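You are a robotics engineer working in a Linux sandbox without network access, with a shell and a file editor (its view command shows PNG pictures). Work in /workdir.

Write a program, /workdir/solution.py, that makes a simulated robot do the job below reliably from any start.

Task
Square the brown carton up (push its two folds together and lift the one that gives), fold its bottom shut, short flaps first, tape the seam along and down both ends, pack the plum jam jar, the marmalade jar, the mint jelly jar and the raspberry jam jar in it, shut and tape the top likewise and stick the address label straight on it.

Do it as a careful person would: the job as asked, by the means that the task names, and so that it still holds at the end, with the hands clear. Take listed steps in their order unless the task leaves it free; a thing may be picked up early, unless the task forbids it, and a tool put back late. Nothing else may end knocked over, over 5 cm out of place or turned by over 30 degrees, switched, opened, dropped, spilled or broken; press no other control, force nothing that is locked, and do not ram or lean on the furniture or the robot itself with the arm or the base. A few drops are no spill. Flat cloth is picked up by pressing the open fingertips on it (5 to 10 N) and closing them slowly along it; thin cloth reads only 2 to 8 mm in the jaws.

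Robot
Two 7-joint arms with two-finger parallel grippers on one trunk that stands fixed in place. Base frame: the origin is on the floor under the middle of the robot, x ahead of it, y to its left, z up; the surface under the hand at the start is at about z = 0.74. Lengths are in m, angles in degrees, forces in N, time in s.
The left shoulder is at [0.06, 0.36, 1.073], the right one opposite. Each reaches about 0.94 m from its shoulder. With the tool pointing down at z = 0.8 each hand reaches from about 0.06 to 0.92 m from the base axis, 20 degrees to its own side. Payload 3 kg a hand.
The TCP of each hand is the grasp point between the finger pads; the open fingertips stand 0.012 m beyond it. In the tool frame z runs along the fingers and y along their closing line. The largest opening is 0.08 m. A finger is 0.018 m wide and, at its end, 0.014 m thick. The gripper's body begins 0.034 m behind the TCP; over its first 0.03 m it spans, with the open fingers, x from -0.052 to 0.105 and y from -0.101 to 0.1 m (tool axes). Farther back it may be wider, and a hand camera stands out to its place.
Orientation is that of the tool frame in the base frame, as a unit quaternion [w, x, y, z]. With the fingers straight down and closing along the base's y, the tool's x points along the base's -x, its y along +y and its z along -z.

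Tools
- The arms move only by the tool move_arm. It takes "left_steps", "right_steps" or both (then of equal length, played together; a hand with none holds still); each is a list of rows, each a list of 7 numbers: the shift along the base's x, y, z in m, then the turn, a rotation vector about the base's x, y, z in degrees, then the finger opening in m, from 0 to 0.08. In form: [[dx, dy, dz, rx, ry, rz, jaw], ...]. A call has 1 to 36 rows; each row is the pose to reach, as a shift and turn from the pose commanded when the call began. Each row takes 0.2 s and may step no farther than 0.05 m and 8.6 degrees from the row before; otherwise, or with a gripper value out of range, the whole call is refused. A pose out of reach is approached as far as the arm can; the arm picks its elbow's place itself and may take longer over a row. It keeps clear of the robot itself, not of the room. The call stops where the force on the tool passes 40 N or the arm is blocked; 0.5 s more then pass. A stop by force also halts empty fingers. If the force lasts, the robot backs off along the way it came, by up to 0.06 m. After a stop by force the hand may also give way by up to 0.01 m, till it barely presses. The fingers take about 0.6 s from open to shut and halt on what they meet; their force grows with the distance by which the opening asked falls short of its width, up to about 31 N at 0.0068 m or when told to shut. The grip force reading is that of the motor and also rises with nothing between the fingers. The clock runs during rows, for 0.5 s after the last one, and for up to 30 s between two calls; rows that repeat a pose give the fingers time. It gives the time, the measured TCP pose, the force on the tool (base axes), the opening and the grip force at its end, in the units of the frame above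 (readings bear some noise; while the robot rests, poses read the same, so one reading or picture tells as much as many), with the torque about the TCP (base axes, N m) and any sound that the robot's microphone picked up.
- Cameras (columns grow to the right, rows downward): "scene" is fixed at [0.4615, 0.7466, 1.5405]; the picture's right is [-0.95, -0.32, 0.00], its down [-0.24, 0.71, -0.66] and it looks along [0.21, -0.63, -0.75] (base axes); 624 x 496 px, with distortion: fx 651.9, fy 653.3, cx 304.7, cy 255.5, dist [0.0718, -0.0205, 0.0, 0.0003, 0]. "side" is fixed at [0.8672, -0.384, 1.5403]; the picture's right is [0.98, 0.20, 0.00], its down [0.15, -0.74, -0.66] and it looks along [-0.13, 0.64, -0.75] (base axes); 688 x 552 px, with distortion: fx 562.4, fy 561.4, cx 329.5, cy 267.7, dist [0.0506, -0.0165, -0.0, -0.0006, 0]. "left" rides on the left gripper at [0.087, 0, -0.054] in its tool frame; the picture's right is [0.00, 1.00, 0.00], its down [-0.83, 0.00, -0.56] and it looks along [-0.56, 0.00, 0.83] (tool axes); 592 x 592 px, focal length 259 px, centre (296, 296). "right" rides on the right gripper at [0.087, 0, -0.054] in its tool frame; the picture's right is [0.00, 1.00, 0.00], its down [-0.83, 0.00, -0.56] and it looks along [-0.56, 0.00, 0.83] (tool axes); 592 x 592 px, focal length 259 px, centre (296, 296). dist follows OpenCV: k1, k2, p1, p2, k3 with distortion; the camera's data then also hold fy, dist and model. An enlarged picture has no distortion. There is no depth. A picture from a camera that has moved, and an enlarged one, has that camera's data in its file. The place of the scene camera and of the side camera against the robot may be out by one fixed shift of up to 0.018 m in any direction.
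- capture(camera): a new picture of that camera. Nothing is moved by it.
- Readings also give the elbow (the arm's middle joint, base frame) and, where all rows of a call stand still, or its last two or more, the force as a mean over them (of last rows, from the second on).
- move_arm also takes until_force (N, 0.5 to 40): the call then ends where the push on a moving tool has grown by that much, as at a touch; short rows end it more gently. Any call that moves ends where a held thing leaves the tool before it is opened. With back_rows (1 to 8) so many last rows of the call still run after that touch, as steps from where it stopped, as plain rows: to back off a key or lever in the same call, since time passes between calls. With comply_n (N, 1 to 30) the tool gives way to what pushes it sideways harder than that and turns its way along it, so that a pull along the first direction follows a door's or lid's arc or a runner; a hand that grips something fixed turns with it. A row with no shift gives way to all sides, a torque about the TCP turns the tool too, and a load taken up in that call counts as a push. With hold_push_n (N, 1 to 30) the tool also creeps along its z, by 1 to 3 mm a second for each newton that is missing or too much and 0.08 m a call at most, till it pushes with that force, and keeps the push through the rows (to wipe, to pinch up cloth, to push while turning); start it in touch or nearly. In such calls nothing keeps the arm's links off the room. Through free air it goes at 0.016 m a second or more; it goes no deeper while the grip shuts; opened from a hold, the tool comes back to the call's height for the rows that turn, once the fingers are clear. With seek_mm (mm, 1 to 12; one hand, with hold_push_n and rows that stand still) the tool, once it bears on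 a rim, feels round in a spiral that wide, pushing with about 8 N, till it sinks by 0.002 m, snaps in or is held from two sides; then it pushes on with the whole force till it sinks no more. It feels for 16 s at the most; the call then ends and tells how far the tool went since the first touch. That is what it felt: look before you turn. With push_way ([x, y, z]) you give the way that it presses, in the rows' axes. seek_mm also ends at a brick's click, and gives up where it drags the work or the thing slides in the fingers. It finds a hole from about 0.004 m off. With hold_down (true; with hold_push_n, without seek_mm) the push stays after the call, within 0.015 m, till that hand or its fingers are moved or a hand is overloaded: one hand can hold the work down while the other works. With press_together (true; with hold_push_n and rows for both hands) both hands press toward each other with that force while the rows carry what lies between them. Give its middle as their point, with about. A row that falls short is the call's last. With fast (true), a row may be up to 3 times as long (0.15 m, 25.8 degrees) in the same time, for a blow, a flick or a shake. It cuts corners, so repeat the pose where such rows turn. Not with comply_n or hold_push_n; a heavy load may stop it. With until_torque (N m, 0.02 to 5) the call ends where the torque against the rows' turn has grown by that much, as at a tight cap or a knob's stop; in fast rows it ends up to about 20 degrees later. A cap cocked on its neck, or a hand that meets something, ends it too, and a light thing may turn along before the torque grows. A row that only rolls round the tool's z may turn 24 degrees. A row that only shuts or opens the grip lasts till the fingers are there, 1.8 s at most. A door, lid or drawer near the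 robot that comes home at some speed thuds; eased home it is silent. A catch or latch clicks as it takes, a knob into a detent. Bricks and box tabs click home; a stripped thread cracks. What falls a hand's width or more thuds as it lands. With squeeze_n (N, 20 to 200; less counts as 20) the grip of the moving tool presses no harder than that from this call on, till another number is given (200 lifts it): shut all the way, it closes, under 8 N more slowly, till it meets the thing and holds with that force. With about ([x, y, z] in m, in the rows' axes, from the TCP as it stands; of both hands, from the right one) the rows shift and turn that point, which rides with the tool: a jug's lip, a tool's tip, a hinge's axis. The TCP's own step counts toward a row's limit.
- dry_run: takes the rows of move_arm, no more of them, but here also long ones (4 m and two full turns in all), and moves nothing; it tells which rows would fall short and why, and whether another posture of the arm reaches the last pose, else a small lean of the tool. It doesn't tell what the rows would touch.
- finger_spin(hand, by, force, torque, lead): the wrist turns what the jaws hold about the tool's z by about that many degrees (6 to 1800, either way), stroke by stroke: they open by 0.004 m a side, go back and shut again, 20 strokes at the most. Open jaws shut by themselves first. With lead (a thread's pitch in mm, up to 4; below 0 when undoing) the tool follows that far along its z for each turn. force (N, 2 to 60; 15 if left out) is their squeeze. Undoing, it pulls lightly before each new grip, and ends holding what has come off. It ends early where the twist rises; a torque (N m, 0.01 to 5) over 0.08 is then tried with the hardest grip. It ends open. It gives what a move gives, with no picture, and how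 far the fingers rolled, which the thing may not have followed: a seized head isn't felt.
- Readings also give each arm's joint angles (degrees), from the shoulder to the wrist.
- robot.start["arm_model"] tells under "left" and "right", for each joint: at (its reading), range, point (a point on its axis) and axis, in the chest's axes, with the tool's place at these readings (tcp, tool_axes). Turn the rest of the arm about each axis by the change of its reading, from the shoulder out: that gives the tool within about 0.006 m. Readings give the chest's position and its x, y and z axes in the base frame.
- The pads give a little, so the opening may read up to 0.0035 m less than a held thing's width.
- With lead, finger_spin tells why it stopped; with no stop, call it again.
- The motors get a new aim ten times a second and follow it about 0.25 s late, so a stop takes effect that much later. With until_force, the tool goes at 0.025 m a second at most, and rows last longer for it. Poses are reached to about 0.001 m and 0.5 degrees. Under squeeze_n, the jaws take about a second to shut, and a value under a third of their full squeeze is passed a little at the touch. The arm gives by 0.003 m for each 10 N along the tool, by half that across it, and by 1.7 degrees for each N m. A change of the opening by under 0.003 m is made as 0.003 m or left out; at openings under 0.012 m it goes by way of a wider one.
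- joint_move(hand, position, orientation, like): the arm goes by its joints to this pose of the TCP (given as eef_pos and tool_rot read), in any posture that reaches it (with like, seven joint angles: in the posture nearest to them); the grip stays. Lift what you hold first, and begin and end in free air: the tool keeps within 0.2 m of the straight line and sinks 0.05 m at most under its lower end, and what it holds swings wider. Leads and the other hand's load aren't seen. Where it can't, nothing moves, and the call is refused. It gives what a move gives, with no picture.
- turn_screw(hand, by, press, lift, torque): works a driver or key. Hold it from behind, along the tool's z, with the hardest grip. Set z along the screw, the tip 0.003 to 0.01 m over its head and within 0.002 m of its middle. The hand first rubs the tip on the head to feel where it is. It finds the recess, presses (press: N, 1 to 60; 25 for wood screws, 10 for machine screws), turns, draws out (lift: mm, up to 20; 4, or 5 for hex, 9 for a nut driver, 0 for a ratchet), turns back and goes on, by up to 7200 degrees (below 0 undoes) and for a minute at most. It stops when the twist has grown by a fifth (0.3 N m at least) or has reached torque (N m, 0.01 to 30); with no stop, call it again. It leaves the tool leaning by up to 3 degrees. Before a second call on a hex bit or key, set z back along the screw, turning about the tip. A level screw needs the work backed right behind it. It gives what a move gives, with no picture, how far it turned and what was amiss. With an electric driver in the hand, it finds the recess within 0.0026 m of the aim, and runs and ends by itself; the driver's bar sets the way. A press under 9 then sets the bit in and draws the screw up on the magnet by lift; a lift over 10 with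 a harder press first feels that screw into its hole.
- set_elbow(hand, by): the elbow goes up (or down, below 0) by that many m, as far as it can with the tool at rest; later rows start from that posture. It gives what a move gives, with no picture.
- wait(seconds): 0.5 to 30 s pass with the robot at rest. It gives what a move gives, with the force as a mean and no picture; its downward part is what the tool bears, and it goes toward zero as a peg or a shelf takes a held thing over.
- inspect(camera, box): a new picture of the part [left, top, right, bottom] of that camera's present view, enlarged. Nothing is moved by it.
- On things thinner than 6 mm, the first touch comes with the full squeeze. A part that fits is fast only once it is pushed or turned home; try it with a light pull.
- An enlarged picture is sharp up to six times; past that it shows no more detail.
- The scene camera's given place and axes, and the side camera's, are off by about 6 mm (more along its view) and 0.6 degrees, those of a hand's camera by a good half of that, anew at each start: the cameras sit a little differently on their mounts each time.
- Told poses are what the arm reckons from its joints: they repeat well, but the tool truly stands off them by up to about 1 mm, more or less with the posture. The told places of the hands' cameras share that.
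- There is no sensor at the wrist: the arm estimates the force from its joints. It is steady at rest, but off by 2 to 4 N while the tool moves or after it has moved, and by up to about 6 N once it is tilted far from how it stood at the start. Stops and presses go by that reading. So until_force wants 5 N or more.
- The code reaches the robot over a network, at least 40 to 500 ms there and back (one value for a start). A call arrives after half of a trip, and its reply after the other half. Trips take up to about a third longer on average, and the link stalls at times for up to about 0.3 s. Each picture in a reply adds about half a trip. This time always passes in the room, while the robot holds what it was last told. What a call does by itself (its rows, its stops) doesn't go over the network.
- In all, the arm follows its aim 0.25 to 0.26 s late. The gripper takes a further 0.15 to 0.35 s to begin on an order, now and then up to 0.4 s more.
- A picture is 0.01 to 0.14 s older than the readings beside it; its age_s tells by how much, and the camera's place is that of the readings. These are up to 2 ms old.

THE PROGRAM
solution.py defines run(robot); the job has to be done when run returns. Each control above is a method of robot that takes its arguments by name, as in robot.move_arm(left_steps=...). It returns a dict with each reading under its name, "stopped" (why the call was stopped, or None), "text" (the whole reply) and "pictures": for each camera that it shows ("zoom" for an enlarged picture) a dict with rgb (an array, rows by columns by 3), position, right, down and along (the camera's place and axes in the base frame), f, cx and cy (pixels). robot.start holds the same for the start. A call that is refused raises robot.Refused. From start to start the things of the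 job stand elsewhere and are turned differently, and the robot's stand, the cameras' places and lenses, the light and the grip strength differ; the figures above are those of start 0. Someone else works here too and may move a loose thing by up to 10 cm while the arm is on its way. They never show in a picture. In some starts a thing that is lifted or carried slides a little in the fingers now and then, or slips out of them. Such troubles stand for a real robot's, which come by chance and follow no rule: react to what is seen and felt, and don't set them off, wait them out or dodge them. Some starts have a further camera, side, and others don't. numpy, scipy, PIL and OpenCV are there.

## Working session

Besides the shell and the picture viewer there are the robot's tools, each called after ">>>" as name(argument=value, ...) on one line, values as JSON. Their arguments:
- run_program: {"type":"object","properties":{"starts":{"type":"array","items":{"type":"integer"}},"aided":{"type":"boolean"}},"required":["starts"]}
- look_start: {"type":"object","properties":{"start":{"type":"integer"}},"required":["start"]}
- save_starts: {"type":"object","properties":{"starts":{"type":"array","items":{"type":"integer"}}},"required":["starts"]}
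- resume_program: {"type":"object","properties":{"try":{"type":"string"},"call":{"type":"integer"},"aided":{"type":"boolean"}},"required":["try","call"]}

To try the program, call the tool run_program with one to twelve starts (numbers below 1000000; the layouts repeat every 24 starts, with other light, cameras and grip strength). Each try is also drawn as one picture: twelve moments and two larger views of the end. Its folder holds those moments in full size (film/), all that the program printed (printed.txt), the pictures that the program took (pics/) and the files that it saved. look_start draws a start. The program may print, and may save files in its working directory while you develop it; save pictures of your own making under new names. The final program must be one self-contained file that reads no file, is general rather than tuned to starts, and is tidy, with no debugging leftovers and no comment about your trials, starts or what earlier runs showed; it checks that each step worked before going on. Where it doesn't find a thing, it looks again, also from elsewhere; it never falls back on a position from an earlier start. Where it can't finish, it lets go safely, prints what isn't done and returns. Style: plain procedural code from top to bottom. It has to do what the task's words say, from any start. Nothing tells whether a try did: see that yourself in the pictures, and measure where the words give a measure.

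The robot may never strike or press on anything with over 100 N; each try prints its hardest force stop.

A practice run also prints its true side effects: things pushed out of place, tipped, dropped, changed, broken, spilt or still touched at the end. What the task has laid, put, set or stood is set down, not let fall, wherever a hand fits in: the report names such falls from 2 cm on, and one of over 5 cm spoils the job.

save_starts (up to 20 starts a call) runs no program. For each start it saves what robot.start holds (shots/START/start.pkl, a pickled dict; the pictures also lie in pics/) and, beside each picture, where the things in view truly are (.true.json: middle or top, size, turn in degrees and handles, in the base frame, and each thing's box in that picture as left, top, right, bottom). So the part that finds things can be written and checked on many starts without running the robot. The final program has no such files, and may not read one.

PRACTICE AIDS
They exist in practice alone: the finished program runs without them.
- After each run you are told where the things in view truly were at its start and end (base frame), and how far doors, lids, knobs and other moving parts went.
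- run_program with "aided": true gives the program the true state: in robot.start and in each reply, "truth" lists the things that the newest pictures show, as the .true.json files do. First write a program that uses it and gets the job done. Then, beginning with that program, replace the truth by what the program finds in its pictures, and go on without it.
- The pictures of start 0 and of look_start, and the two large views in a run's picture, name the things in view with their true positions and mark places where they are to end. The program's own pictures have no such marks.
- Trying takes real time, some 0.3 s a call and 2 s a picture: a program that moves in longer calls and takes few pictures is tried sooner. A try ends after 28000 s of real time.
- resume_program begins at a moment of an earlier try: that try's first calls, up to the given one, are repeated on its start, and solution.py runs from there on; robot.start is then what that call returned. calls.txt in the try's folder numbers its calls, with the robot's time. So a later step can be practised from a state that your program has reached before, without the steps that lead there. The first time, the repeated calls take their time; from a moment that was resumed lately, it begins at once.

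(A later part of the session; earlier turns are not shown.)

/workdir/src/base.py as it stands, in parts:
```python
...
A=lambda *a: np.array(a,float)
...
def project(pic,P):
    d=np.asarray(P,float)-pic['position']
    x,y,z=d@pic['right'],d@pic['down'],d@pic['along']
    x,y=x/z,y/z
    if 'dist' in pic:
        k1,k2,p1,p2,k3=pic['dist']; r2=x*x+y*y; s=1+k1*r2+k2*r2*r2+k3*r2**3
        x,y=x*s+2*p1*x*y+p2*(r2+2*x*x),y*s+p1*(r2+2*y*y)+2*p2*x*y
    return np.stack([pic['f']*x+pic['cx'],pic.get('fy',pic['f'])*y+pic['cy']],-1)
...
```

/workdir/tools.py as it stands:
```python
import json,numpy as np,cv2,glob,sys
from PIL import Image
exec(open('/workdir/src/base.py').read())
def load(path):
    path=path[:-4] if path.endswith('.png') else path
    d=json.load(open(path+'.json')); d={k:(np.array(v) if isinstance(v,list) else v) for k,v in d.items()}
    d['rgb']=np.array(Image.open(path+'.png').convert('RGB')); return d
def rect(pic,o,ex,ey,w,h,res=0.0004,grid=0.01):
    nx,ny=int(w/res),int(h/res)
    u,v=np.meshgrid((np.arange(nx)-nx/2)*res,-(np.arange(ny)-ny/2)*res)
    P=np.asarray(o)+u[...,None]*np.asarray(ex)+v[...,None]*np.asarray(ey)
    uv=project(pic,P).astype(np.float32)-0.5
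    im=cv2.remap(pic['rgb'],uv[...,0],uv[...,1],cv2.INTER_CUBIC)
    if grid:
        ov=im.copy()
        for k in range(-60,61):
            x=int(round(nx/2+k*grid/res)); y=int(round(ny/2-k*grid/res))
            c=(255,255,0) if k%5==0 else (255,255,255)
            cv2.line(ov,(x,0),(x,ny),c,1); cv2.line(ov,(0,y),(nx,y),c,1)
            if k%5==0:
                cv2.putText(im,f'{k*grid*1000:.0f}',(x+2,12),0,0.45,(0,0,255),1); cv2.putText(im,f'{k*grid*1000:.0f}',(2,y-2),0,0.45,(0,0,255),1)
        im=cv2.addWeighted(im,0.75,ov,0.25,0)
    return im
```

View /workdir/v/a.png

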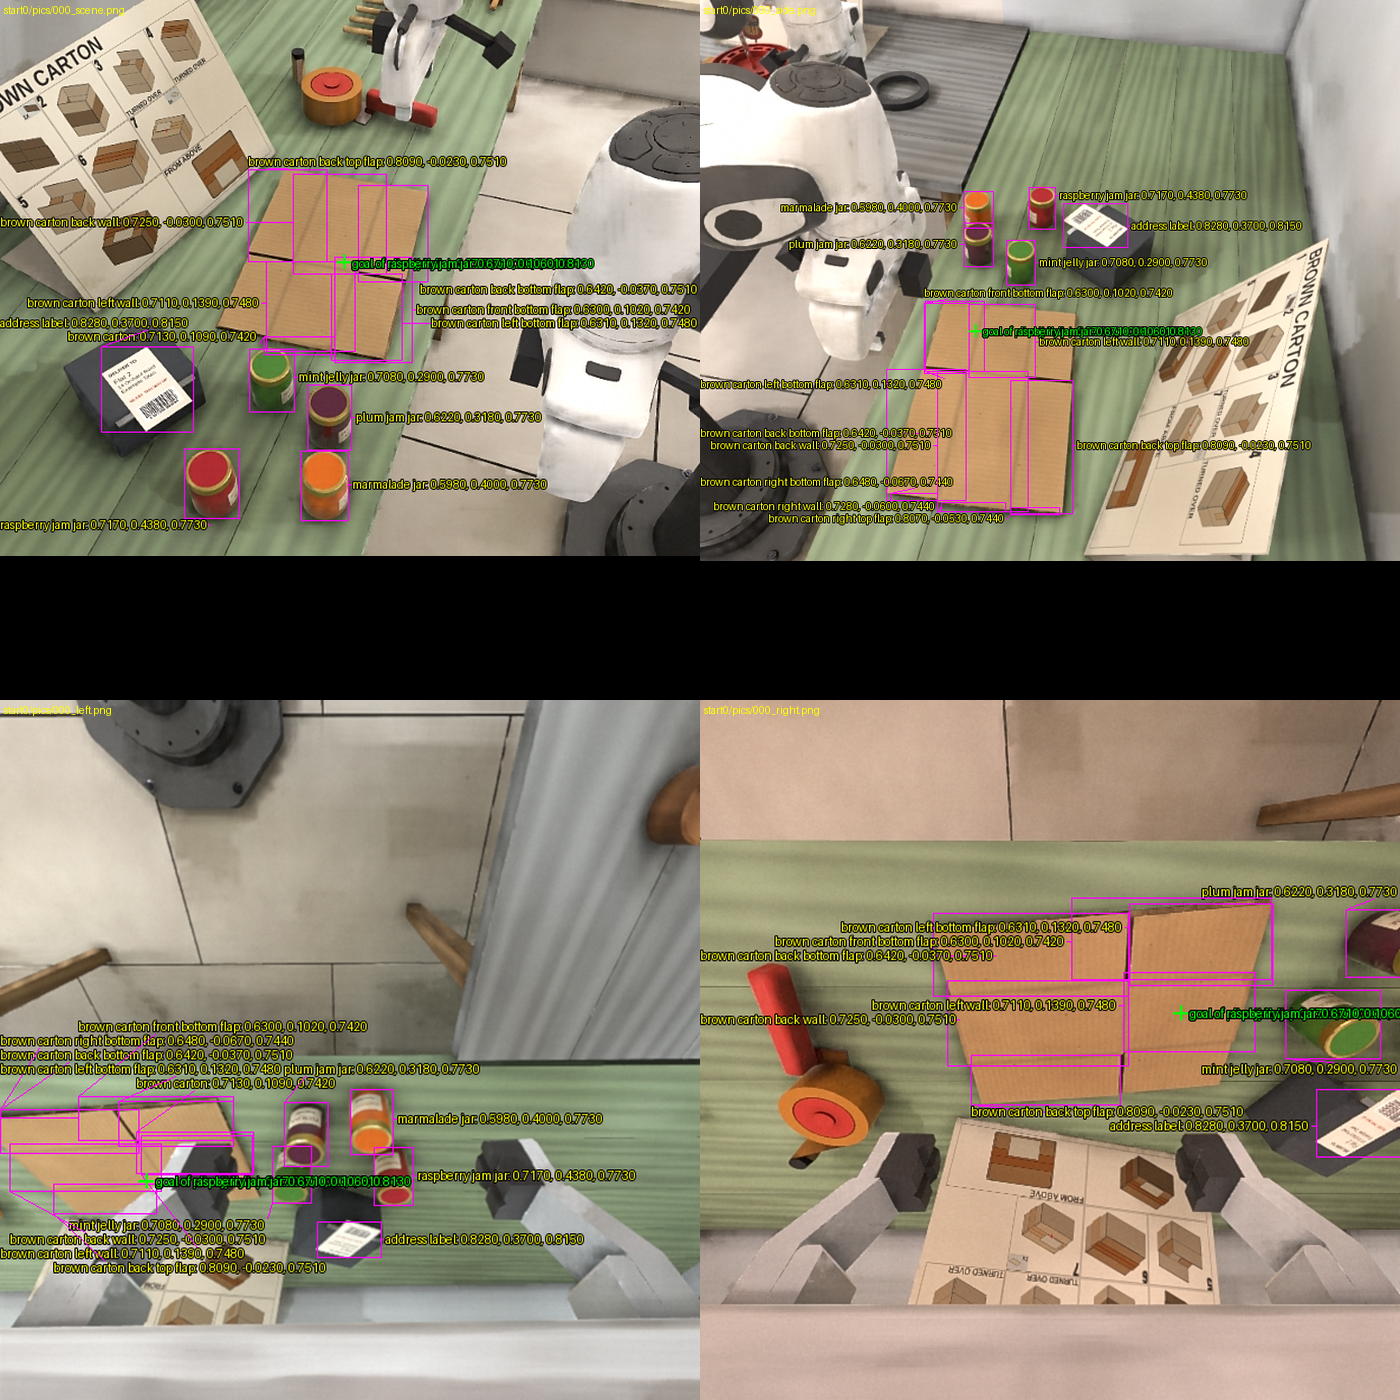

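```bash
cd /workdir; ls runs/050_start*/ ; ls v | head -50; python3 - <<'E'
import pickle,numpy as np,cv2
from PIL import Image
ims=[]
for s in (3,9,10):
    D,T=pickle.load(open(f'/workdir/runs/050_start{s}/data.pkl','rb'))
    print(s,[(d[0],d[1]) for d in D])
    if s==9:
        print({k:(v if k!='rgb' else v.shape) for k,v in D[0][2].items()})
        ims=[cv2.resize(d[2]['rgb'],(400,400),interpolation=cv2.INTER_AREA) for d in D]
while len(ims)%4: ims.append(ims[0]*0)
Image.fromarray(np.vstack([np.hstack(ims[i:i+4]) for i in range(0,len(ims),4)])).save('v/a.png')
E
```

```text
runs/050_start10/:
calls.txt
data.pkl
film
film.png
pics
printed.txt
solution.py

runs/050_start3/:
calls.txt
data.pkl
film
film.png
pics
printed.txt
solution.py

runs/050_start5/:
calls.txt
film
film.png
pics
printed.txt
solution.py

runs/050_start9/:
calls.txt
data.pkl
film
film.png
pics
printed.txt
solution.py
a.png
b.png
s0.png
s1.png
3 [('survey', 'left'), ('survey', 'right'), ('calib', 'left'), ('calib', 'left'), ('calib', 'left'), ('calib', 'right'), ('calib', 'right'), ('calib', 'right'), ('jars', 'left'), ('gun', 'right'), ('label', 'left')]
9 [('survey', 'left'), ('survey', 'right'), ('calib', 'left'), ('calib', 'left'), ('calib', 'left'), ('calib', 'right'), ('calib', 'right'), ('calib', 'right'), ('jars', 'left'), ('gun', 'right'), ('label', 'left')]
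{'position': array([0.4929, 0.2699, 1.1534]), 'right': array([4.e-04, 1.e+00, 1.e-03]), 'down': array([ 0.8278, -0.001 ,  0.561 ]), 'along': array([ 5.610e-01,  6.000e-04, -8.279e-01]), 'f': 259.0, 'cx': 296.0, 'cy': 296.0, 'age_s': 0.025, 'rgb': (592, 592, 3)}
10 [('survey', 'left'), ('survey', 'right'), ('calib', 'left'), ('calib', 'left'), ('calib', 'left'), ('calib', 'right'), ('calib', 'right'), ('calib', 'right'), ('jars', 'left'), ('gun', 'right'), ('label', 'left')]
```

View /workdir/v/a.png

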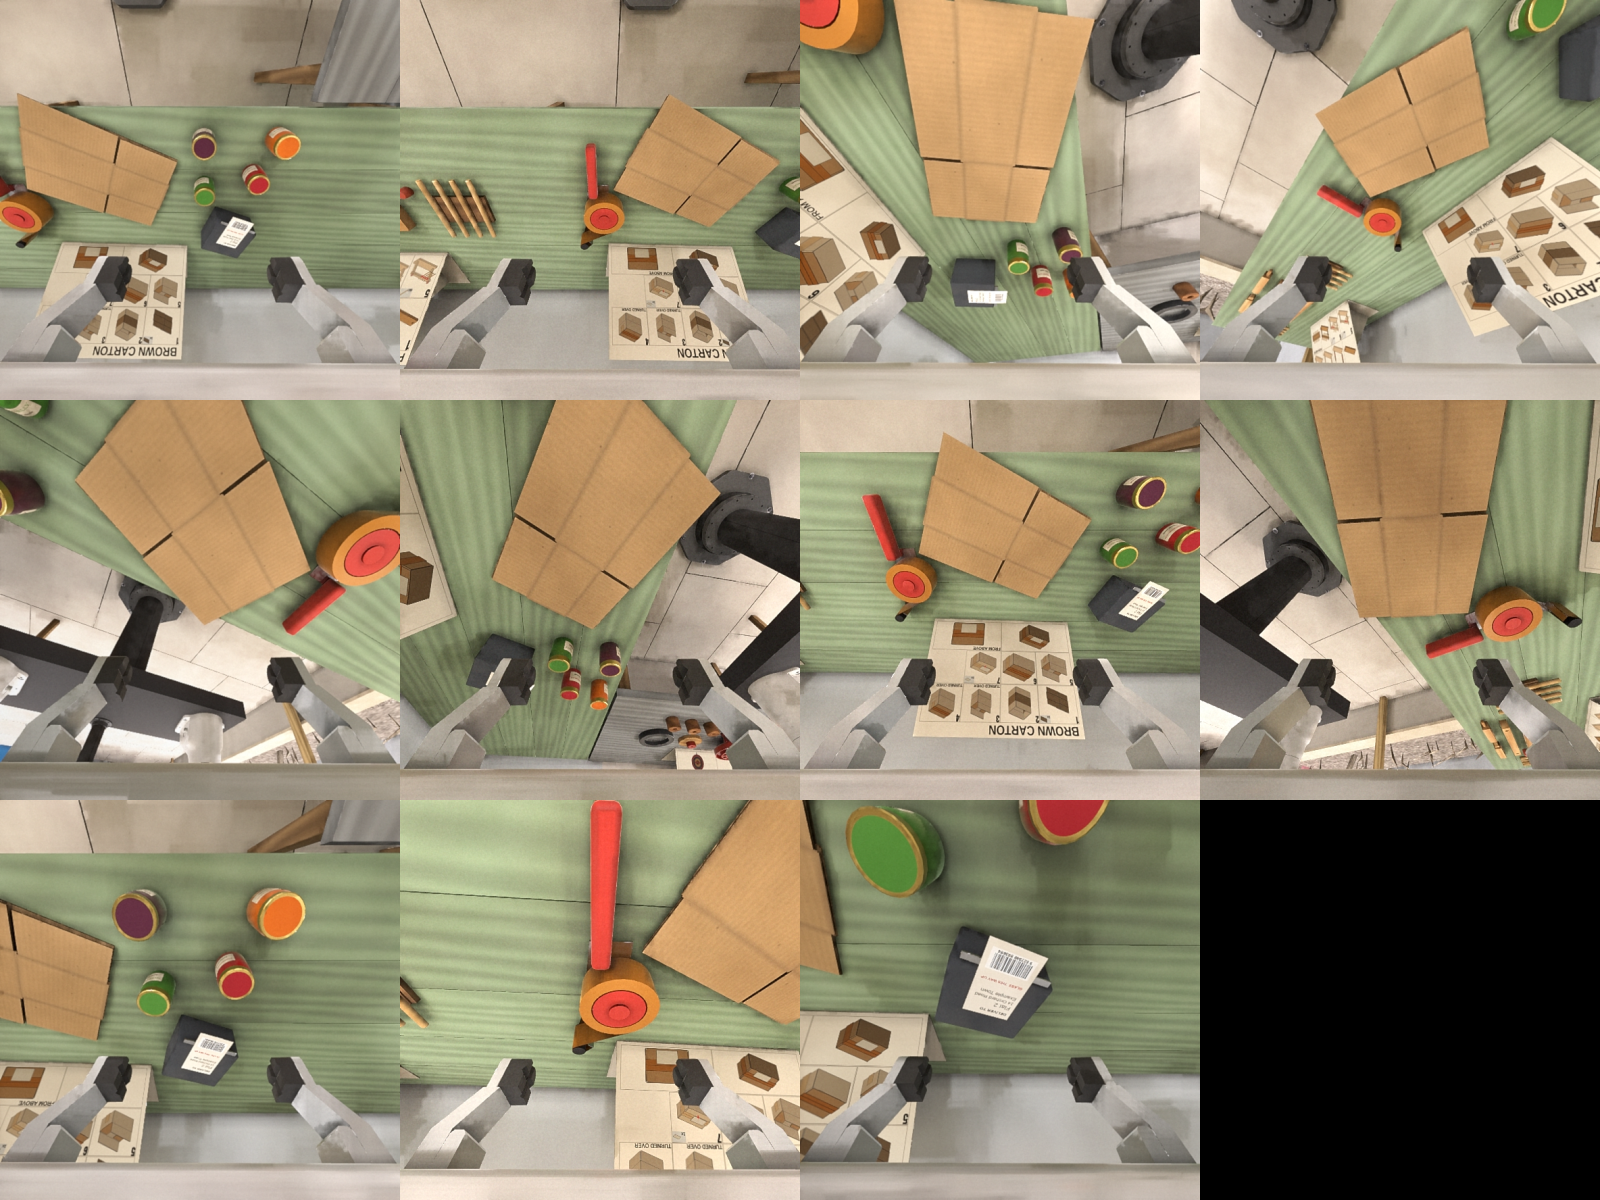

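```bash
cd /workdir; ls runs/003_start17/pics | head -30; ls runs/004_start17/pics | head; grep -n "inspect" runs/003_start17/calls.txt | head; python3 - <<'E'
import pickle,numpy as np,cv2
from PIL import Image
D,T=pickle.load(open(f'/workdir/runs/050_start9/data.pkl','rb'))
a=D[6][2]['rgb'][310:510,150:440][::-1,::-1]
b=D[9][2]['rgb'][340:540,302:592][::-1,::-1]
Image.fromarray(cv2.resize(np.hstack([a,b]),None,fx=2.5,fy=2.5,interpolation=cv2.INTER_CUBIC)).save('v/a.png')
E
```

```text
000_left.json
000_left.png
000_right.json
000_right.png
000_scene.json
000_scene.png
000_side.json
000_side.png
001_zoom.json
001_zoom.png
002_zoom.json
002_zoom.png
003_zoom.json
003_zoom.png
004_zoom.json
004_zoom.png
005_zoom.json
005_zoom.png
007_right.json
007_right.png
008_zoom.json
008_zoom.png
009_scene.json
009_scene.png
010_side.json
010_side.png
000_left.json
000_left.png
000_right.json
000_right.png
000_scene.json
000_scene.png
000_side.json
000_side.png
002_right.json
002_right.png
1:1 0.1 s inspect
2:2 0.2 s inspect
3:3 0.4 s inspect
4:4 0.5 s inspect
5:5 0.6 s inspect
8:8 2.7 s inspect
```

View /workdir/v/a.png

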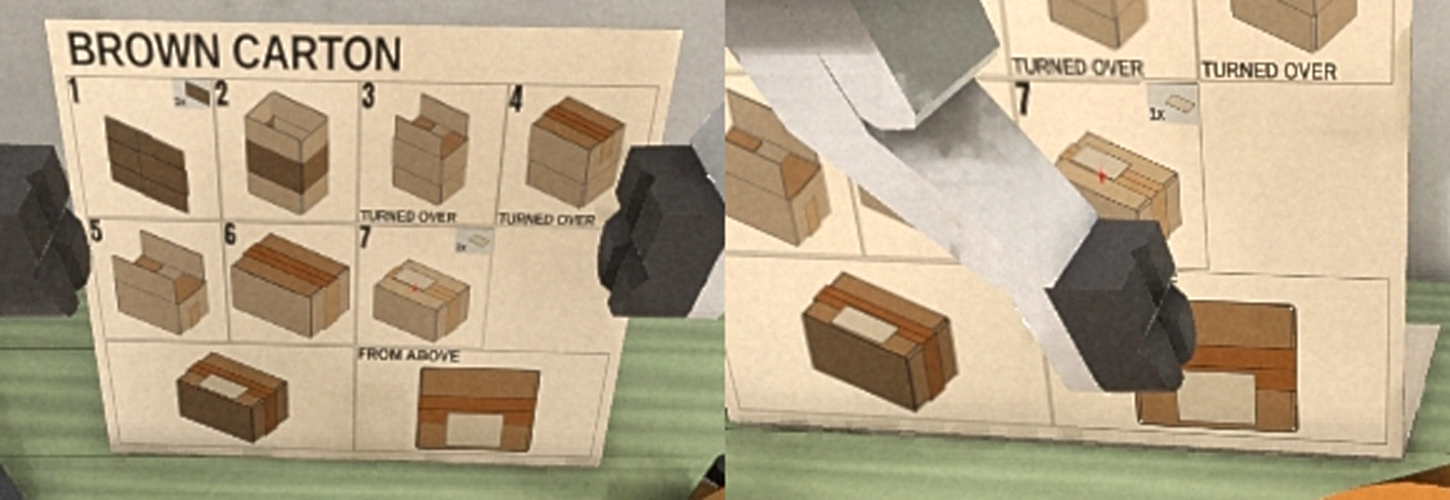

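```bash
cd /workdir; cat > /tmp/c.py <<'E'
import sys; sys.path.insert(0,'/workdir')
from tools import *
import pickle
def feat(rgb):
    L=np.log(cv2.GaussianBlur(rgb,(0,0),1).astype(np.float32)+8); return np.dstack([L[...,0]-L[...,1],L[...,2]-L[...,1],L[...,1]])
def samp(F,p,P):
    u=project(p,P).astype(int); ok=(u[:,0]>2)&(u[:,0]<590)&(u[:,1]>2)&(u[:,1]<372)
    return np.median(F[u[ok,1],u[ok,0]],0).round(2) if ok.sum()>3 else None
rg=np.random.default_rng(0)
for s in (3,9,10):
    D,T=pickle.load(open(f'runs/050_start{s}/data.pkl','rb'))
    c=A(*T['brown carton']['centre'])
    for tag,h,p,t,_,_ in D[:8]:
        F=feat(p['rgb'])
        print(s,tag,h,'card',samp(F,p,c+A(0,0,0.01)+rg.uniform(-0.06,0.06,(200,3))*A(1,1,0)),'table',samp(F,p,A(0.7,0,0.74)+rg.uniform(-1,1,(900,3))*A(0.15,0.7,0)),'body',np.median(F[560:,200:400].reshape(-1,3),0).round(2),'pad',np.median(F[400:425,165:185].reshape(-1,3),0).round(2))
for s in range(24):
    S=pickle.load(open(f'shots/{s}/start.pkl','rb')); o=f'{s:2d}'
    for h in('left','right'):
        p=S['pictures'][h]; F=feat(p['rgb']); P=A(0.7,0,0.74)+rg.uniform(-1,1,(3000,3))*A(0.15,0.7,0)
        u=project(p,P).astype(int); ok=(u[:,0]>2)&(u[:,0]<590)&(u[:,1]>2)&(u[:,1]<530); v=F[u[ok,1],u[ok,0]]
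        v=v[v[:,0]<np.percentile(v[:,0],40)]
        o+=f" | {np.median(v,0).round(2)} body {np.median(F[560:,200:400].reshape(-1,3),0).round(2)}"
    print(o)
E
python3 /tmp/c.py
```

```text
3 survey left card [ 0.22 -0.36  5.  ] table [-0.08 -0.26  4.99] body [ 0.04 -0.03  5.26] pad [ 0.02 -0.07  3.95]
3 survey right card [ 0.24 -0.38  4.98] table [-0.07 -0.26  5.02] body [ 0.05 -0.05  5.27] pad [ 0.04 -0.04  4.23]
3 calib left card [ 0.22 -0.36  5.06] table [ 0.21 -0.35  5.05] body [ 0.03 -0.05  5.3 ] pad [ 0.03 -0.04  4.19]
3 calib left card [ 0.22 -0.36  5.01] table [ 0.01 -0.27  5.04] body [ 0.03 -0.03  5.21] pad [ 0.02 -0.07  4.08]
3 calib left card [ 0.22 -0.36  4.96] table [ 0.22 -0.29  4.98] body [ 0.02 -0.08  5.01] pad [ 0.05 -0.09  3.97]
3 calib right card [ 0.24 -0.37  5.04] table [ 0.23 -0.36  5.04] body [ 0.05 -0.09  5.28] pad [ 0.05 -0.07  4.2 ]
3 calib right card [ 0.24 -0.38  5.  ] table [-0.01 -0.28  5.01] body [ 0.05 -0.05  5.28] pad [ 0.04 -0.05  4.19]
3 calib right card [ 0.24 -0.38  4.96] table [ 0.24 -0.37  4.96] body [ 0.04 -0.09  5.06] pad [ 0.04 -0.06  4.14]
9 survey left card [ 0.25 -0.38  5.02] table [-0.05 -0.28  5.01] body [ 0.06 -0.04  5.32] pad [ 0.05 -0.07  3.99]
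9 survey right card [ 0.26 -0.39  5.  ] table [-0.04 -0.28  5.06] body [ 0.07 -0.07  5.27] pad [ 0.08 -0.08  4.25]
9 calib left card [ 0.24 -0.37  5.14] table [ 0.24 -0.35  5.14] body [ 0.06 -0.08  5.34] pad [ 0.06 -0.05  4.32]
9 calib left card [ 0.24 -0.37  5.1 ] table [-0.05 -0.25  5.15] body [ 0.05 -0.05  5.34] pad [ 0.06 -0.07  4.19]
9 calib left card [ 0.24 -0.37  5.02] table [ 0.22 -0.27  5.09] body [ 0.05 -0.11  4.98] pad [ 0.08 -0.11  4.01]
9 calib right card [ 0.26 -0.39  4.98] table [ 0.24 -0.37  5.  ] body [ 0.07 -0.12  5.14] pad [ 0.09 -0.13  4.03]
9 calib right card [ 0.26 -0.39  5.02] table [-0.03 -0.28  5.06] body [ 0.07 -0.06  5.27] pad [ 0.07 -0.08  4.26]
9 calib right card [ 0.27 -0.4   4.88] table [ 0.26 -0.38  4.98] body [ 0.06 -0.08  5.09] pad [ 0.08 -0.13  3.95]
10 survey left card [ 0.23 -0.36  4.8 ] table [-0.1  -0.26  4.81] body [ 0.03 -0.03  4.9 ] pad [ 0.02 -0.04  3.91]
10 survey right card [ 0.23 -0.35  4.77] table [-0.1  -0.24  4.82] body [ 0.03 -0.02  5.02] pad [ 0.02 -0.05  3.88]
10 calib left card [ 0.22 -0.36  4.79] table [ 0.21 -0.34  4.8 ] body [ 0.02 -0.07  4.91] pad [ 0.02 -0.08  3.87]
10 calib left card [ 0.22 -0.36  4.85] table [-0.09 -0.25  4.85] body [ 0.02 -0.03  4.88] pad [ 0.02 -0.04  3.83]
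10 calib left card [ 0.22 -0.36  4.8 ] table [ 0.11 -0.26  4.85] body [ 0.01 -0.08  4.69] pad [ 0.   -0.08  3.69]
10 calib right card [ 0.23 -0.34  4.7 ] table [ 0.22 -0.33  4.7 ] body [ 0.02 -0.08  4.91] pad [ 0.05 -0.06  3.71]
10 calib right card [ 0.23 -0.35  4.74] table [-0.09 -0.25  4.74] body [ 0.03 -0.02  4.95] pad [ 0.02 -0.04  3.81]
10 calib right card [ 0.23 -0.35  4.73] table [ 0.23 -0.33  4.75] body [ 0.01 -0.05  4.86] pad [ 0.02 -0.09  3.74]
 0 | [-0.11 -0.24  5.04] body [ 0.03 -0.02  5.26] | [ 0.01 -0.27  5.04] body [ 0.14 -0.07  5.21]
 1 | [-0.12 -0.25  4.84] body [ 0.03 -0.01  4.96] | [-0.14 -0.23  5.  ] body [ 0.01 -0.01  5.02]
 2 | [-0.16 -0.2   4.91] body [0.   0.04 5.2 ] | [-0.13 -0.2   4.96] body [0.02 0.03 5.17]
 3 | [-0.1  -0.26  5.04] body [ 0.04 -0.02  5.23] | [-0.08 -0.26  4.96] body [ 0.04 -0.03  5.18]
 4 | [-0.14 -0.2   4.95] body [0.   0.02 5.18] | [-0.09 -0.24  4.92] body [ 0.04 -0.03  5.16]
 5 | [-0.1  -0.24  5.02] body [ 0.04 -0.02  5.25] | [-0.07 -0.25  5.09] body [ 0.07 -0.03  5.17]
 6 | [-0.07 -0.26  5.03] body [ 0.06 -0.02  5.23] | [-0.07 -0.26  5.16] body [ 0.06 -0.05  5.24]
 7 | [-0.13 -0.21  5.  ] body [0.01 0.03 5.25] | [-0.11 -0.23  4.82] body [ 0.03 -0.02  4.97]
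 8 | [-0.13 -0.26  5.03] body [ 0.01 -0.02  5.14] | [-0.1  -0.29  5.05] body [ 0.04 -0.06  5.08]
 9 | [-0.07 -0.27  5.04] body [ 0.06 -0.04  5.38] | [-0.06 -0.27  5.19] body [ 0.07 -0.07  5.31]
10 | [-0.11 -0.26  4.84] body [ 0.03 -0.03  4.91] | [-0.11 -0.24  4.93] body [ 0.03 -0.01  5.03]
11 | [-0.13 -0.19  5.  ] body [0.01 0.05 5.38] | [-0.11 -0.2   4.98] body [ 0.04 -0.01  5.12]
12 | [-0.11 -0.29  4.98] body [ 0.03 -0.04  5.36] | [-0.1  -0.26  5.16] body [ 0.03 -0.06  5.27]
13 | [-0.08 -0.22  4.83] body [0.06 0.   5.12] | [-0.05 -0.2   4.98] body [0.07 0.01 5.12]
14 | [-0.07 -0.3   4.81] body [ 0.07 -0.06  5.02] | [-0.06 -0.26  4.88] body [ 0.08 -0.04  4.98]
15 | [-0.12 -0.26  5.02] body [ 0.03 -0.03  5.27] | [-0.16 -0.21  5.04] body [-0.03  0.01  5.16]
16 | [-0.1  -0.24  4.96] body [0.04 0.   5.27] | [-0.11 -0.22  5.07] body [ 0.04 -0.02  5.11]
17 | [-0.1  -0.23  4.88] body [ 0.05 -0.01  5.11] | [-0.12 -0.22  4.83] body [ 0.02 -0.01  5.05]
18 | [-0.1  -0.21  4.98] body [0.04 0.02 5.24] | [-0.11 -0.2   5.  ] body [0.02 0.   5.14]
19 | [-0.13 -0.24  4.8 ] body [ 0.02 -0.01  5.12] | [-0.12 -0.23  4.97] body [ 0.03 -0.01  5.19]
20 | [-0.11 -0.23  4.99] body [0.03 0.02 5.28] | [-0.09 -0.21  5.08] body [0.05 0.01 5.18]
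21 | [-0.06 -0.26  5.02] body [ 0.08 -0.02  5.18] | [-0.11 -0.24  5.03] body [ 0.03 -0.01  5.04]
22 | [-0.08 -0.3   4.94] body [ 0.06 -0.06  5.15] | [-0.09 -0.27  5.03] body [ 0.04 -0.06  5.11]
23 | [-0.06 -0.31  5.  ] body [ 0.08 -0.07  5.26] | [-0.11 -0.27  5.06] body [ 0.02 -0.07  5.13]
```

```bash
cd /workdir; mkdir -p fin; cat > fin/a_head.py <<'E'
"""Square up, shut, tape, pack and label the brown carton with two arms and their hand cameras."""
from types import SimpleNamespace

import cv2
import numpy as np
from scipy.spatial.transform import Rotation

HANDS = ("left", "right")
SIDE = {"left": 1, "right": -1}
JARS = ("plum jam jar", "marmalade jar", "mint jelly jar", "raspberry jam jar")

# Sizes of the things, in m.
LONG, SHORT, CARD = 0.200, 0.140, 0.003     # inner length and width of the carton, card thickness
WALL, FLAP, INSET = 0.097, 0.071, 0.004     # wall height, flap length, short hinges' set-back
JAR_RADIUS, JAR_HEIGHT = 0.026, 0.067
LABEL_LENGTH, LABEL_WIDTH, LABEL_HEIGHT = 0.100, 0.060, 0.075
ROLL_RADIUS, ROLL_TOP, HANDLE_HEIGHT = 0.053, 0.058, 0.029

# Colours under white light as log(R/G), log(B/G), with their spread.
COLOURS = {
    "card": (0.19, -0.33, 0.07),
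    "table": (-0.14, -0.23, 0.07),
    "gold": (0.16, -0.75, 0.20),
    "red": (1.05, -0.10, 0.25),
    "roll": (0.46, -0.75, 0.15),
    "tape": (0.38, -0.62, 0.12),
    "white": (0.00, -0.03, 0.07),
    "plum jam jar": (0.59, 0.30, 0.20),
    "marmalade jar": (0.66, -0.95, 0.20),
    "mint jelly jar": (-0.50, -0.80, 0.20),
    "raspberry jam jar": (1.25, 0.12, 0.25),
}

S = SimpleNamespace()   # the robot, its latest readings and what has been found so far


class Failed(Exception):
    """A step could not be done."""


# ---------------------------------------------------------------- geometry

def vec(*values):
    return np.array(values, float)


def unit(v):
    return v / np.linalg.norm(v)


def sin(degrees):
    return np.sin(np.radians(degrees))


def cos(degrees):
    return np.cos(np.radians(degrees))


def rot_x(a):
    return np.array([[1, 0, 0], [0, cos(a), -sin(a)], [0, sin(a), cos(a)]])


def rot_y(a):
    return np.array([[cos(a), 0, sin(a)], [0, 1, 0], [-sin(a), 0, cos(a)]])


def rot_z(a):
    return np.array([[cos(a), -sin(a), 0], [sin(a), cos(a), 0], [0, 0, 1]])


def tool_axes(fingers, camera):
    """The tool's orientation from the way its fingers point and the side its camera is on."""
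    return np.column_stack([camera, np.cross(fingers, camera), fingers])


X, Y, Z = np.eye(3)
DOWN = tool_axes(-Z, -X)


E
cat > fin/c_vision.py <<'E'
# ---------------------------------------------------------------- pictures and model fitting

CLEAR_ROWS = 372    # below this row of a hand camera's picture the hand sees itself


def log_colours(rgb):
    """Per pixel: log(R/G), log(B/G) and log(G)."""
    red, green, blue = np.log(rgb.astype(np.float32) + 8).transpose(2, 0, 1)
    return np.dstack([red - green, blue - green, green])


def white_balance(picture):
    """The colour cast of a hand camera, read off the white body of its own gripper."""
    return np.median(log_colours(picture["rgb"][560:, 200:400]), axis=(0, 1)) * (1, 1, 0)


def make_view(hand, picture):
    rgb = cv2.GaussianBlur(picture["rgb"][:CLEAR_ROWS], (0, 0), 0.7)
    view = SimpleNamespace(
        hand=hand, rgb=rgb.astype(np.float32), colours=log_colours(rgb) - S.tint[hand].astype(np.float32),
        told_place=np.array(picture["position"]), focal=picture["f"], centre=vec(picture["cx"], picture["cy"]) - 0.5,
        told_axes=np.column_stack([picture["right"], picture["down"], picture["along"]]))
    mount_camera(view, S.mount[hand])
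    return view


def mount_camera(view, mount):
    """Correct the told pose of a view by the camera's shift and turn on its mount."""
    view.place = view.told_place + view.told_axes @ mount[:3]
    view.axes = view.told_axes @ Rotation.from_rotvec(mount[3:], degrees=True).as_matrix()


def project(view, points):
    local = (points - view.place) @ view.axes
    return local[..., :2] / np.maximum(local[..., 2:], 0.02) * view.focal + view.centre


def sample(image, pixels, outside=0.0):
    """Bilinear samples of an image at an array of (column, row) pairs."""
    return cv2.remap(image, pixels.astype(np.float32), None, cv2.INTER_LINEAR, borderValue=(outside,) * 3)


def in_picture(view, pixels, margin=0):
    rows, columns = view.rgb.shape[:2]
    return np.all((pixels >= margin) & (pixels <= vec(columns, rows) - 1 - margin), axis=-1)


def likeness(view, name):
    """How much each pixel looks like the named colour, from 0 to 1."""
    red, blue, spread = COLOURS[name]
    distance = (view.colours[..., 0] - red) ** 2 + (view.colours[..., 1] - blue) ** 2
    return (1 / (1 + (distance / (1.5 * spread) ** 2) ** 2)).astype(np.float32)


def silhouette(view, pieces):
    """The mask that a list of convex pieces covers in a view."""
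    mask = np.zeros(view.rgb.shape[:2], np.uint8)
    for piece in project(view, pieces):
        hull = cv2.convexHull(np.clip(piece * 16, -30000, 30000).astype(np.int32))
        cv2.fillConvexPoly(mask, hull, 1, shift=4)
    return mask


def fit_region(views, model, start, steps, colour):
    """Shift a model's parameters, in ever smaller steps, till it covers as much of a colour and as little else as it can."""
    gains = [2 * likeness(view, colour) - 1 for view in views]

    def score(values):
        pieces = model(values)
        return sum(cv2.sumElems(gain * silhouette(view, pieces))[0] for view, gain in zip(views, gains))

    best, best_score = np.array(start, float), score(start)
    for scale in (1, 0.5, 0.25, 0.12):
        for _ in range(8):
            before = best_score
            for change in np.diag(steps)[np.flatnonzero(steps)] * scale:
                for trial in (best + change, best - change):
                    trial_score = score(trial)
                    if trial_score > best_score:
                        best, best_score = trial, trial_score
                        break
            if best_score == before:
                break
    return best


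def outline(view, pieces):
    """Points along the silhouette: weights on the pieces' corners, and the outward normal in the picture."""
    corners = project(view, pieces)
    count = corners.shape[1]
    weights, normals = [], []
    for number, piece in enumerate(corners):
        hull = cv2.convexHull(piece.astype(np.float32), returnPoints=False).ravel()
        for a, b in zip(hull, np.roll(hull, -1)):
            along = piece[b] - piece[a]
            length = np.linalg.norm(along)
            if length < 2:
                continue
            samples = int(np.clip(length / 5, 1, 60))
            share = (np.arange(samples) + 0.5) / samples
            weight = np.zeros((samples, corners.size // 2))
            weight[:, number * count + a], weight[:, number * count + b] = 1 - share, share
            weights.append(weight)
            normals.append(np.tile(vec(along[1], -along[0]) / length, (samples, 1)))
    weights, normals = np.vstack(weights), np.vstack(normals)
    pixels = weights @ corners.reshape(-1, 2)
    covered = sample(silhouette(view, pieces).astype(np.float32), (pixels + 2.5 * normals)[None])[0] > 0.2
    keep = ~covered & in_picture(view, pixels, 4)
    return weights[keep], normals[keep], pixels[keep]


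def find_edges(view, match, pixels, normals, reach):
    """Along each normal, where the matching colour ends (in pixels from the given point), and how clearly."""
    offsets = np.arange(-reach - 2, reach + 2.1, 0.5)
    line = pixels[:, None] + offsets[:, None] * normals[:, None]
    rgb, inside = sample(view.rgb, line), sample(match, line)
    change = np.linalg.norm(rgb[:, 5:-3] - rgb[:, 3:-5], axis=2) / (rgb[:, 4:-4].sum(axis=2) + 100)
    ends = np.clip(inside[:, :-8] - inside[:, 8:], 0, 1)
    offsets = offsets[4:-4]
    rows = np.arange(len(pixels))
    peak = np.argmax(ends * np.sqrt(change) / (1 + (offsets / reach) ** 2), axis=1)
    near = np.abs(offsets - offsets[peak, None]) <= 1.5
    weight = near * change ** 3 + 1e-12
    return (weight @ offsets) / weight.sum(axis=1), ends[rows, peak]


def fit_edges(views, model, start, spread, colour, reaches=(8, 5, 3, 3)):
    """Fit a model's outline to the edges of a colour; gives the parameters and the share of the outline that was found.

    model(values, view) gives the pieces. spread says how far each parameter is expected to be off; 0 keeps it fixed.
    """
    start, spread = np.array(start, float), np.array(spread, float)
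    values, free = start.copy(), np.flatnonzero(spread)
    matches = [likeness(view, colour) for view in views]
    for reach in reaches:
        slopes, gaps, clarity = [], [], []
        for view, match in zip(views, matches):
            weights, normals, pixels = outline(view, model(values, view))
            if len(pixels) == 0:
                continue
            gap, clear = find_edges(view, match, pixels, normals, reach)
            slope = []
            for change in np.diag(spread)[free]:
                pieces = model(values + 0.02 * change, view)
                moved = weights @ project(view, pieces).reshape(-1, 2)
                slope.append(np.sum((moved - pixels) * normals, axis=1) / 0.02)
            slopes.append(np.column_stack(slope))
            gaps.append(gap)
            clarity.append(clear)
        if not gaps:
            return values, 0.0
        slopes, gaps, clarity = np.vstack(slopes), np.concatenate(gaps), np.concatenate(clarity)
        step, off = np.zeros(len(free)), (values - start)[free] / spread[free]
        for tolerance in (reach, reach / 2, reach / 4):
            weight = clarity * (clarity > 0.25) / (1 + ((gaps - slopes @ step) / tolerance) ** 2) / 4
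            step = np.linalg.solve(slopes.T * weight @ slopes + np.eye(len(free)), slopes.T * weight @ gaps - off)
        values[free] += step * spread[free]
    return values, np.mean((clarity > 0.25) & (np.abs(gaps - slopes @ step) < 1.5))


def search(views, parts, turns=(0,)):
    """The place and turn on the table where flat, coloured parts (outline, height, colour, hollow) match best, and how well."""
    cell, half = 0.004, 50
    xs, ys = np.arange(0.42, 1.0, cell), np.arange(-0.62, 0.66, cell)
    maps = []
    for _, height, colour, _ in parts:
        grid = np.stack(np.broadcast_arrays(xs[:, None], ys, S.table + height), axis=-1)
        maps.append(np.max([sample(likeness(view, colour), project(view, grid)) for view in views], axis=0))
    best = (0.0, 0.0, 0.0, 0.0)
    for turn in turns:
        score = 1
        for (shape, _, _, hollow), plan in zip(parts, maps):
            kernel = np.zeros((2 * half + 1, 2 * half + 1), np.uint8)
            polygon = np.int32(16 * ((shape @ rot_z(turn)[:2, :2].T)[:, ::-1] / cell + half))
            if hollow:
                cv2.polylines(kernel, [polygon], True, 1, shift=4)
            else:
                cv2.fillPoly(kernel, [polygon], 1, shift=4)
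            score = score * cv2.filter2D(plan, -1, kernel / np.float32(kernel.sum()), borderType=cv2.BORDER_CONSTANT)
        i, j = np.unravel_index(np.argmax(score), score.shape)
        best = max(best, (float(score[i, j]), xs[i], ys[j], turn))
    return vec(*best[1:]), best[0]


def circle(radius):
    angles = np.arange(0, 360, 15)
    return radius * np.column_stack([cos(angles), sin(angles)])


def rectangle(x0, x1, y0, y1):
    return np.array([[x0, y0], [x1, y0], [x1, y1], [x0, y1]])


def place_shape(shape, x, y, turn, z):
    return np.column_stack([shape, np.zeros(len(shape))]) @ rot_z(turn).T + (x, y, z)


# ---------------------------------------------------------------- the carton's shape

def carton_pieces(attitude, values, other_end=0.0):
    """The carton's walls and flaps as boxes of eight corners.

    attitude: "lying" on a long wall, "standing" with its tube upright, or "on end" on a short wall.
    values: x, y, turn, the angle between the walls, and how far the far, near, left and right flaps are folded in.
    other_end: how far the four flaps of the tube's other end are folded in.
    """
    x, y, turn, angle = values[:4]
    along, across, tube = {
        "lying": (-Y, vec(0, -cos(angle), sin(angle)), -X),
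        "standing": (X, vec(cos(angle), sin(angle), 0), Z),
        "on end": (vec(0, cos(angle), sin(angle)), Y, -X),
    }[attitude]
    walls = ((LONG * along, SHORT * across, INSET), (-LONG * along, SHORT * across, INSET),
             (SHORT * across, LONG * along, 0), (-SHORT * across, LONG * along, 0))
    boxes = []
    for (offset, width, inset), fold in zip(walls, values[4:8]):
        side = unit(width)
        out = unit(offset - side * (offset @ side))
        half = WALL / 2 - inset
        boxes.append((offset / 2 - half * tube, width, 2 * half * tube, CARD * out))
        for end, bend in ((1, fold), (-1, other_end)):
            boxes.append((offset / 2 + end * half * tube, width - 2 * FLAP_GAP * side,
                          FLAP * (end * cos(bend) * tube - sin(bend) * out),
                          CARD * (cos(bend) * out + end * sin(bend) * tube)))
    shares = np.array([(1, a, b, c) for a in (-0.5, 0.5) for b in (0, 1) for c in (0, 1)])
    pieces = shares @ np.array(boxes)
    if attitude == "lying":
        pieces = pieces + SHORT / 2 * across
    return pieces @ rot_z(turn).T + (x, y, S.table - pieces[..., 2].min())


FLAP_GAP = 0.003
E
cat > vt.py <<'E'
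import pickle,numpy as np,cv2,time,json,sys
from PIL import Image
np.set_printoptions(precision=4,suppress=True,linewidth=170)
exec(open('/workdir/fin/a_head.py').read()); exec(open('/workdir/fin/c_vision.py').read())
def reset(start):
    P=pickle.load(open(f'/workdir/shots/{start}/start.pkl','rb'))['pictures']
    S.table=0.74; S.tint={h:white_balance(P[h]) for h in HANDS}; S.mount={h:np.zeros(6) for h in HANDS}
def draw(view,pieces,k=2,box=None,all_edges=False):
    im=cv2.resize(view.rgb.astype(np.uint8),None,fx=k,fy=k,interpolation=cv2.INTER_CUBIC)
    if pieces is not None:
        w,n,p=outline(view,pieces)
        for q in p: cv2.circle(im,tuple(np.int32(((q+0.5)*k-0.5)*16)),16,(0,0,255),-1,shift=4)
        if box=='auto' and len(p):
            a=np.maximum(p.min(0)-25,0)*k; b=(p.max(0)+25)*k; im=im[int(a[1]):int(b[1]),int(a[0]):int(b[0])]
    return im
def sheet(ims,cols=3,w=520,h=None,out='v/a.png'):
    h=h or w*2//3; T=[]
    for im in ims:
        s=min(w/im.shape[1],h/im.shape[0]); r=cv2.resize(im,None,fx=s,fy=s,interpolation=cv2.INTER_AREA); t=np.zeros((h,w,3),np.uint8); t[:r.shape[0],:r.shape[1]]=r[:h,:w]; T.append(t)
    while len(T)%cols: T.append(T[0]*0)
    Image.fromarray(np.vstack([np.hstack(T[i:i+cols]) for i in range(0,len(T),cols)])).save('/workdir/'+out)
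E
cat > /tmp/t1.py <<'E'
exec(open('/workdir/vt.py').read())
ims=[]
for s in (3,9,10):
    reset(s); D,T=pickle.load(open(f'/workdir/runs/050_start{s}/data.pkl','rb'))
    V=[make_view(d[1],d[2]) for d in D]; t0=time.time()
    p,sc=search(V[:2],[(rectangle(-0.118,0.118,-0.24,0.1)*1,0.01,'card',False)] if 0 else [(rectangle(-0.118,0.118,-0.17,0.17),0.01,'card',False)],range(-45,46,5))
    x=p[:2]+rot_z(p[2])[:2,:2]@vec(0,0.07)
    v,q=fit_edges(V[:2],lambda v,view:carton_pieces('lying',v),[*x,p[2],2,0,0,0,0],[.01,.01,5,0,0,0,0,0],'card')
    print(s,p,sc,v[:3],q,T['brown carton']['centre'],T['brown carton']['yaw']+90,time.time()-t0)
    def model(v,view):
        global WALL,FLAP,FLAP_GAP,INSET,LONG
        k=8+6*HANDS.index(view.hand); mount_camera(view,v[k:k+6]); S.table=v[20]; FLAP=v[21]; FLAP_GAP=v[22]; INSET=v[23]; LONG=v[24]
        return carton_pieces('lying',v)
    v,q=fit_edges(V[:8],model,[*v,*np.zeros(12),0.74,0.071,0.003,0.004,0.2],[.01,.01,5,0,0,0,0,0]+[.003,.003,.003,.3,.3,.3]*2+[0.003,0.003,0.003,0.003,0.003],'card',(8,5,3,3,3))
    print('  ',v[:3],q.round(2),v[8:14],v[14:20],v[20:],time.time()-t0)
    if s==3: ims=[draw(w,model(v,w),box='auto') for w in V[:8]]
sheet(ims[2:8],3,620)
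E
python3 /tmp/t1.py
```

```text
3 [ 0.7    0.032 15.   ] 0.9851687550544739 [ 0.6835  0.1027 15.5646] 0.656 [0.682, 0.103, 0.742] 16.0 0.07956171035766602
   [ 0.6834  0.1034 15.7763] 0.97 [ 0.0007  0.0009  0.0032 -0.1055  0.0311  0.1711] [-0.0058  0.0023  0.0027  0.0545  0.4683 -0.0272] [0.743  0.0705 0.0031 0.0034 0.201 ] 0.3677027225494385
9 [  0.692   0.016 -25.   ] 0.9824178218841553 [  0.7227   0.0803 -25.1099] 0.5739795918367347 [0.722, 0.077, 0.742] -25.0 0.07150769233703613
   [  0.7213   0.0775 -24.7017] 0.96 [ 0.0005 -0.0015  0.0004 -0.2985 -0.0575 -0.2684] [-0.003   0.0002  0.0028  0.2895 -0.0056  0.0022] [0.7433 0.0706 0.0034 0.0036 0.2018] 0.35382819175720215
10 [ 0.696  0.02  35.   ] 0.9941772222518921 [ 0.6629  0.0772 34.0041] 0.6835443037974683 [0.659, 0.077, 0.742] 34.0 0.06991934776306152
   [ 0.6591  0.0774 34.3909] 0.95 [-0.0019 -0.0039 -0.0033 -0.1411  0.1239 -0.006 ] [-0.0018  0.0022  0.0053 -0.0395 -0.0823  0.2072] [0.7431 0.0706 0.0032 0.0034 0.2014] 0.35772132873535156
```

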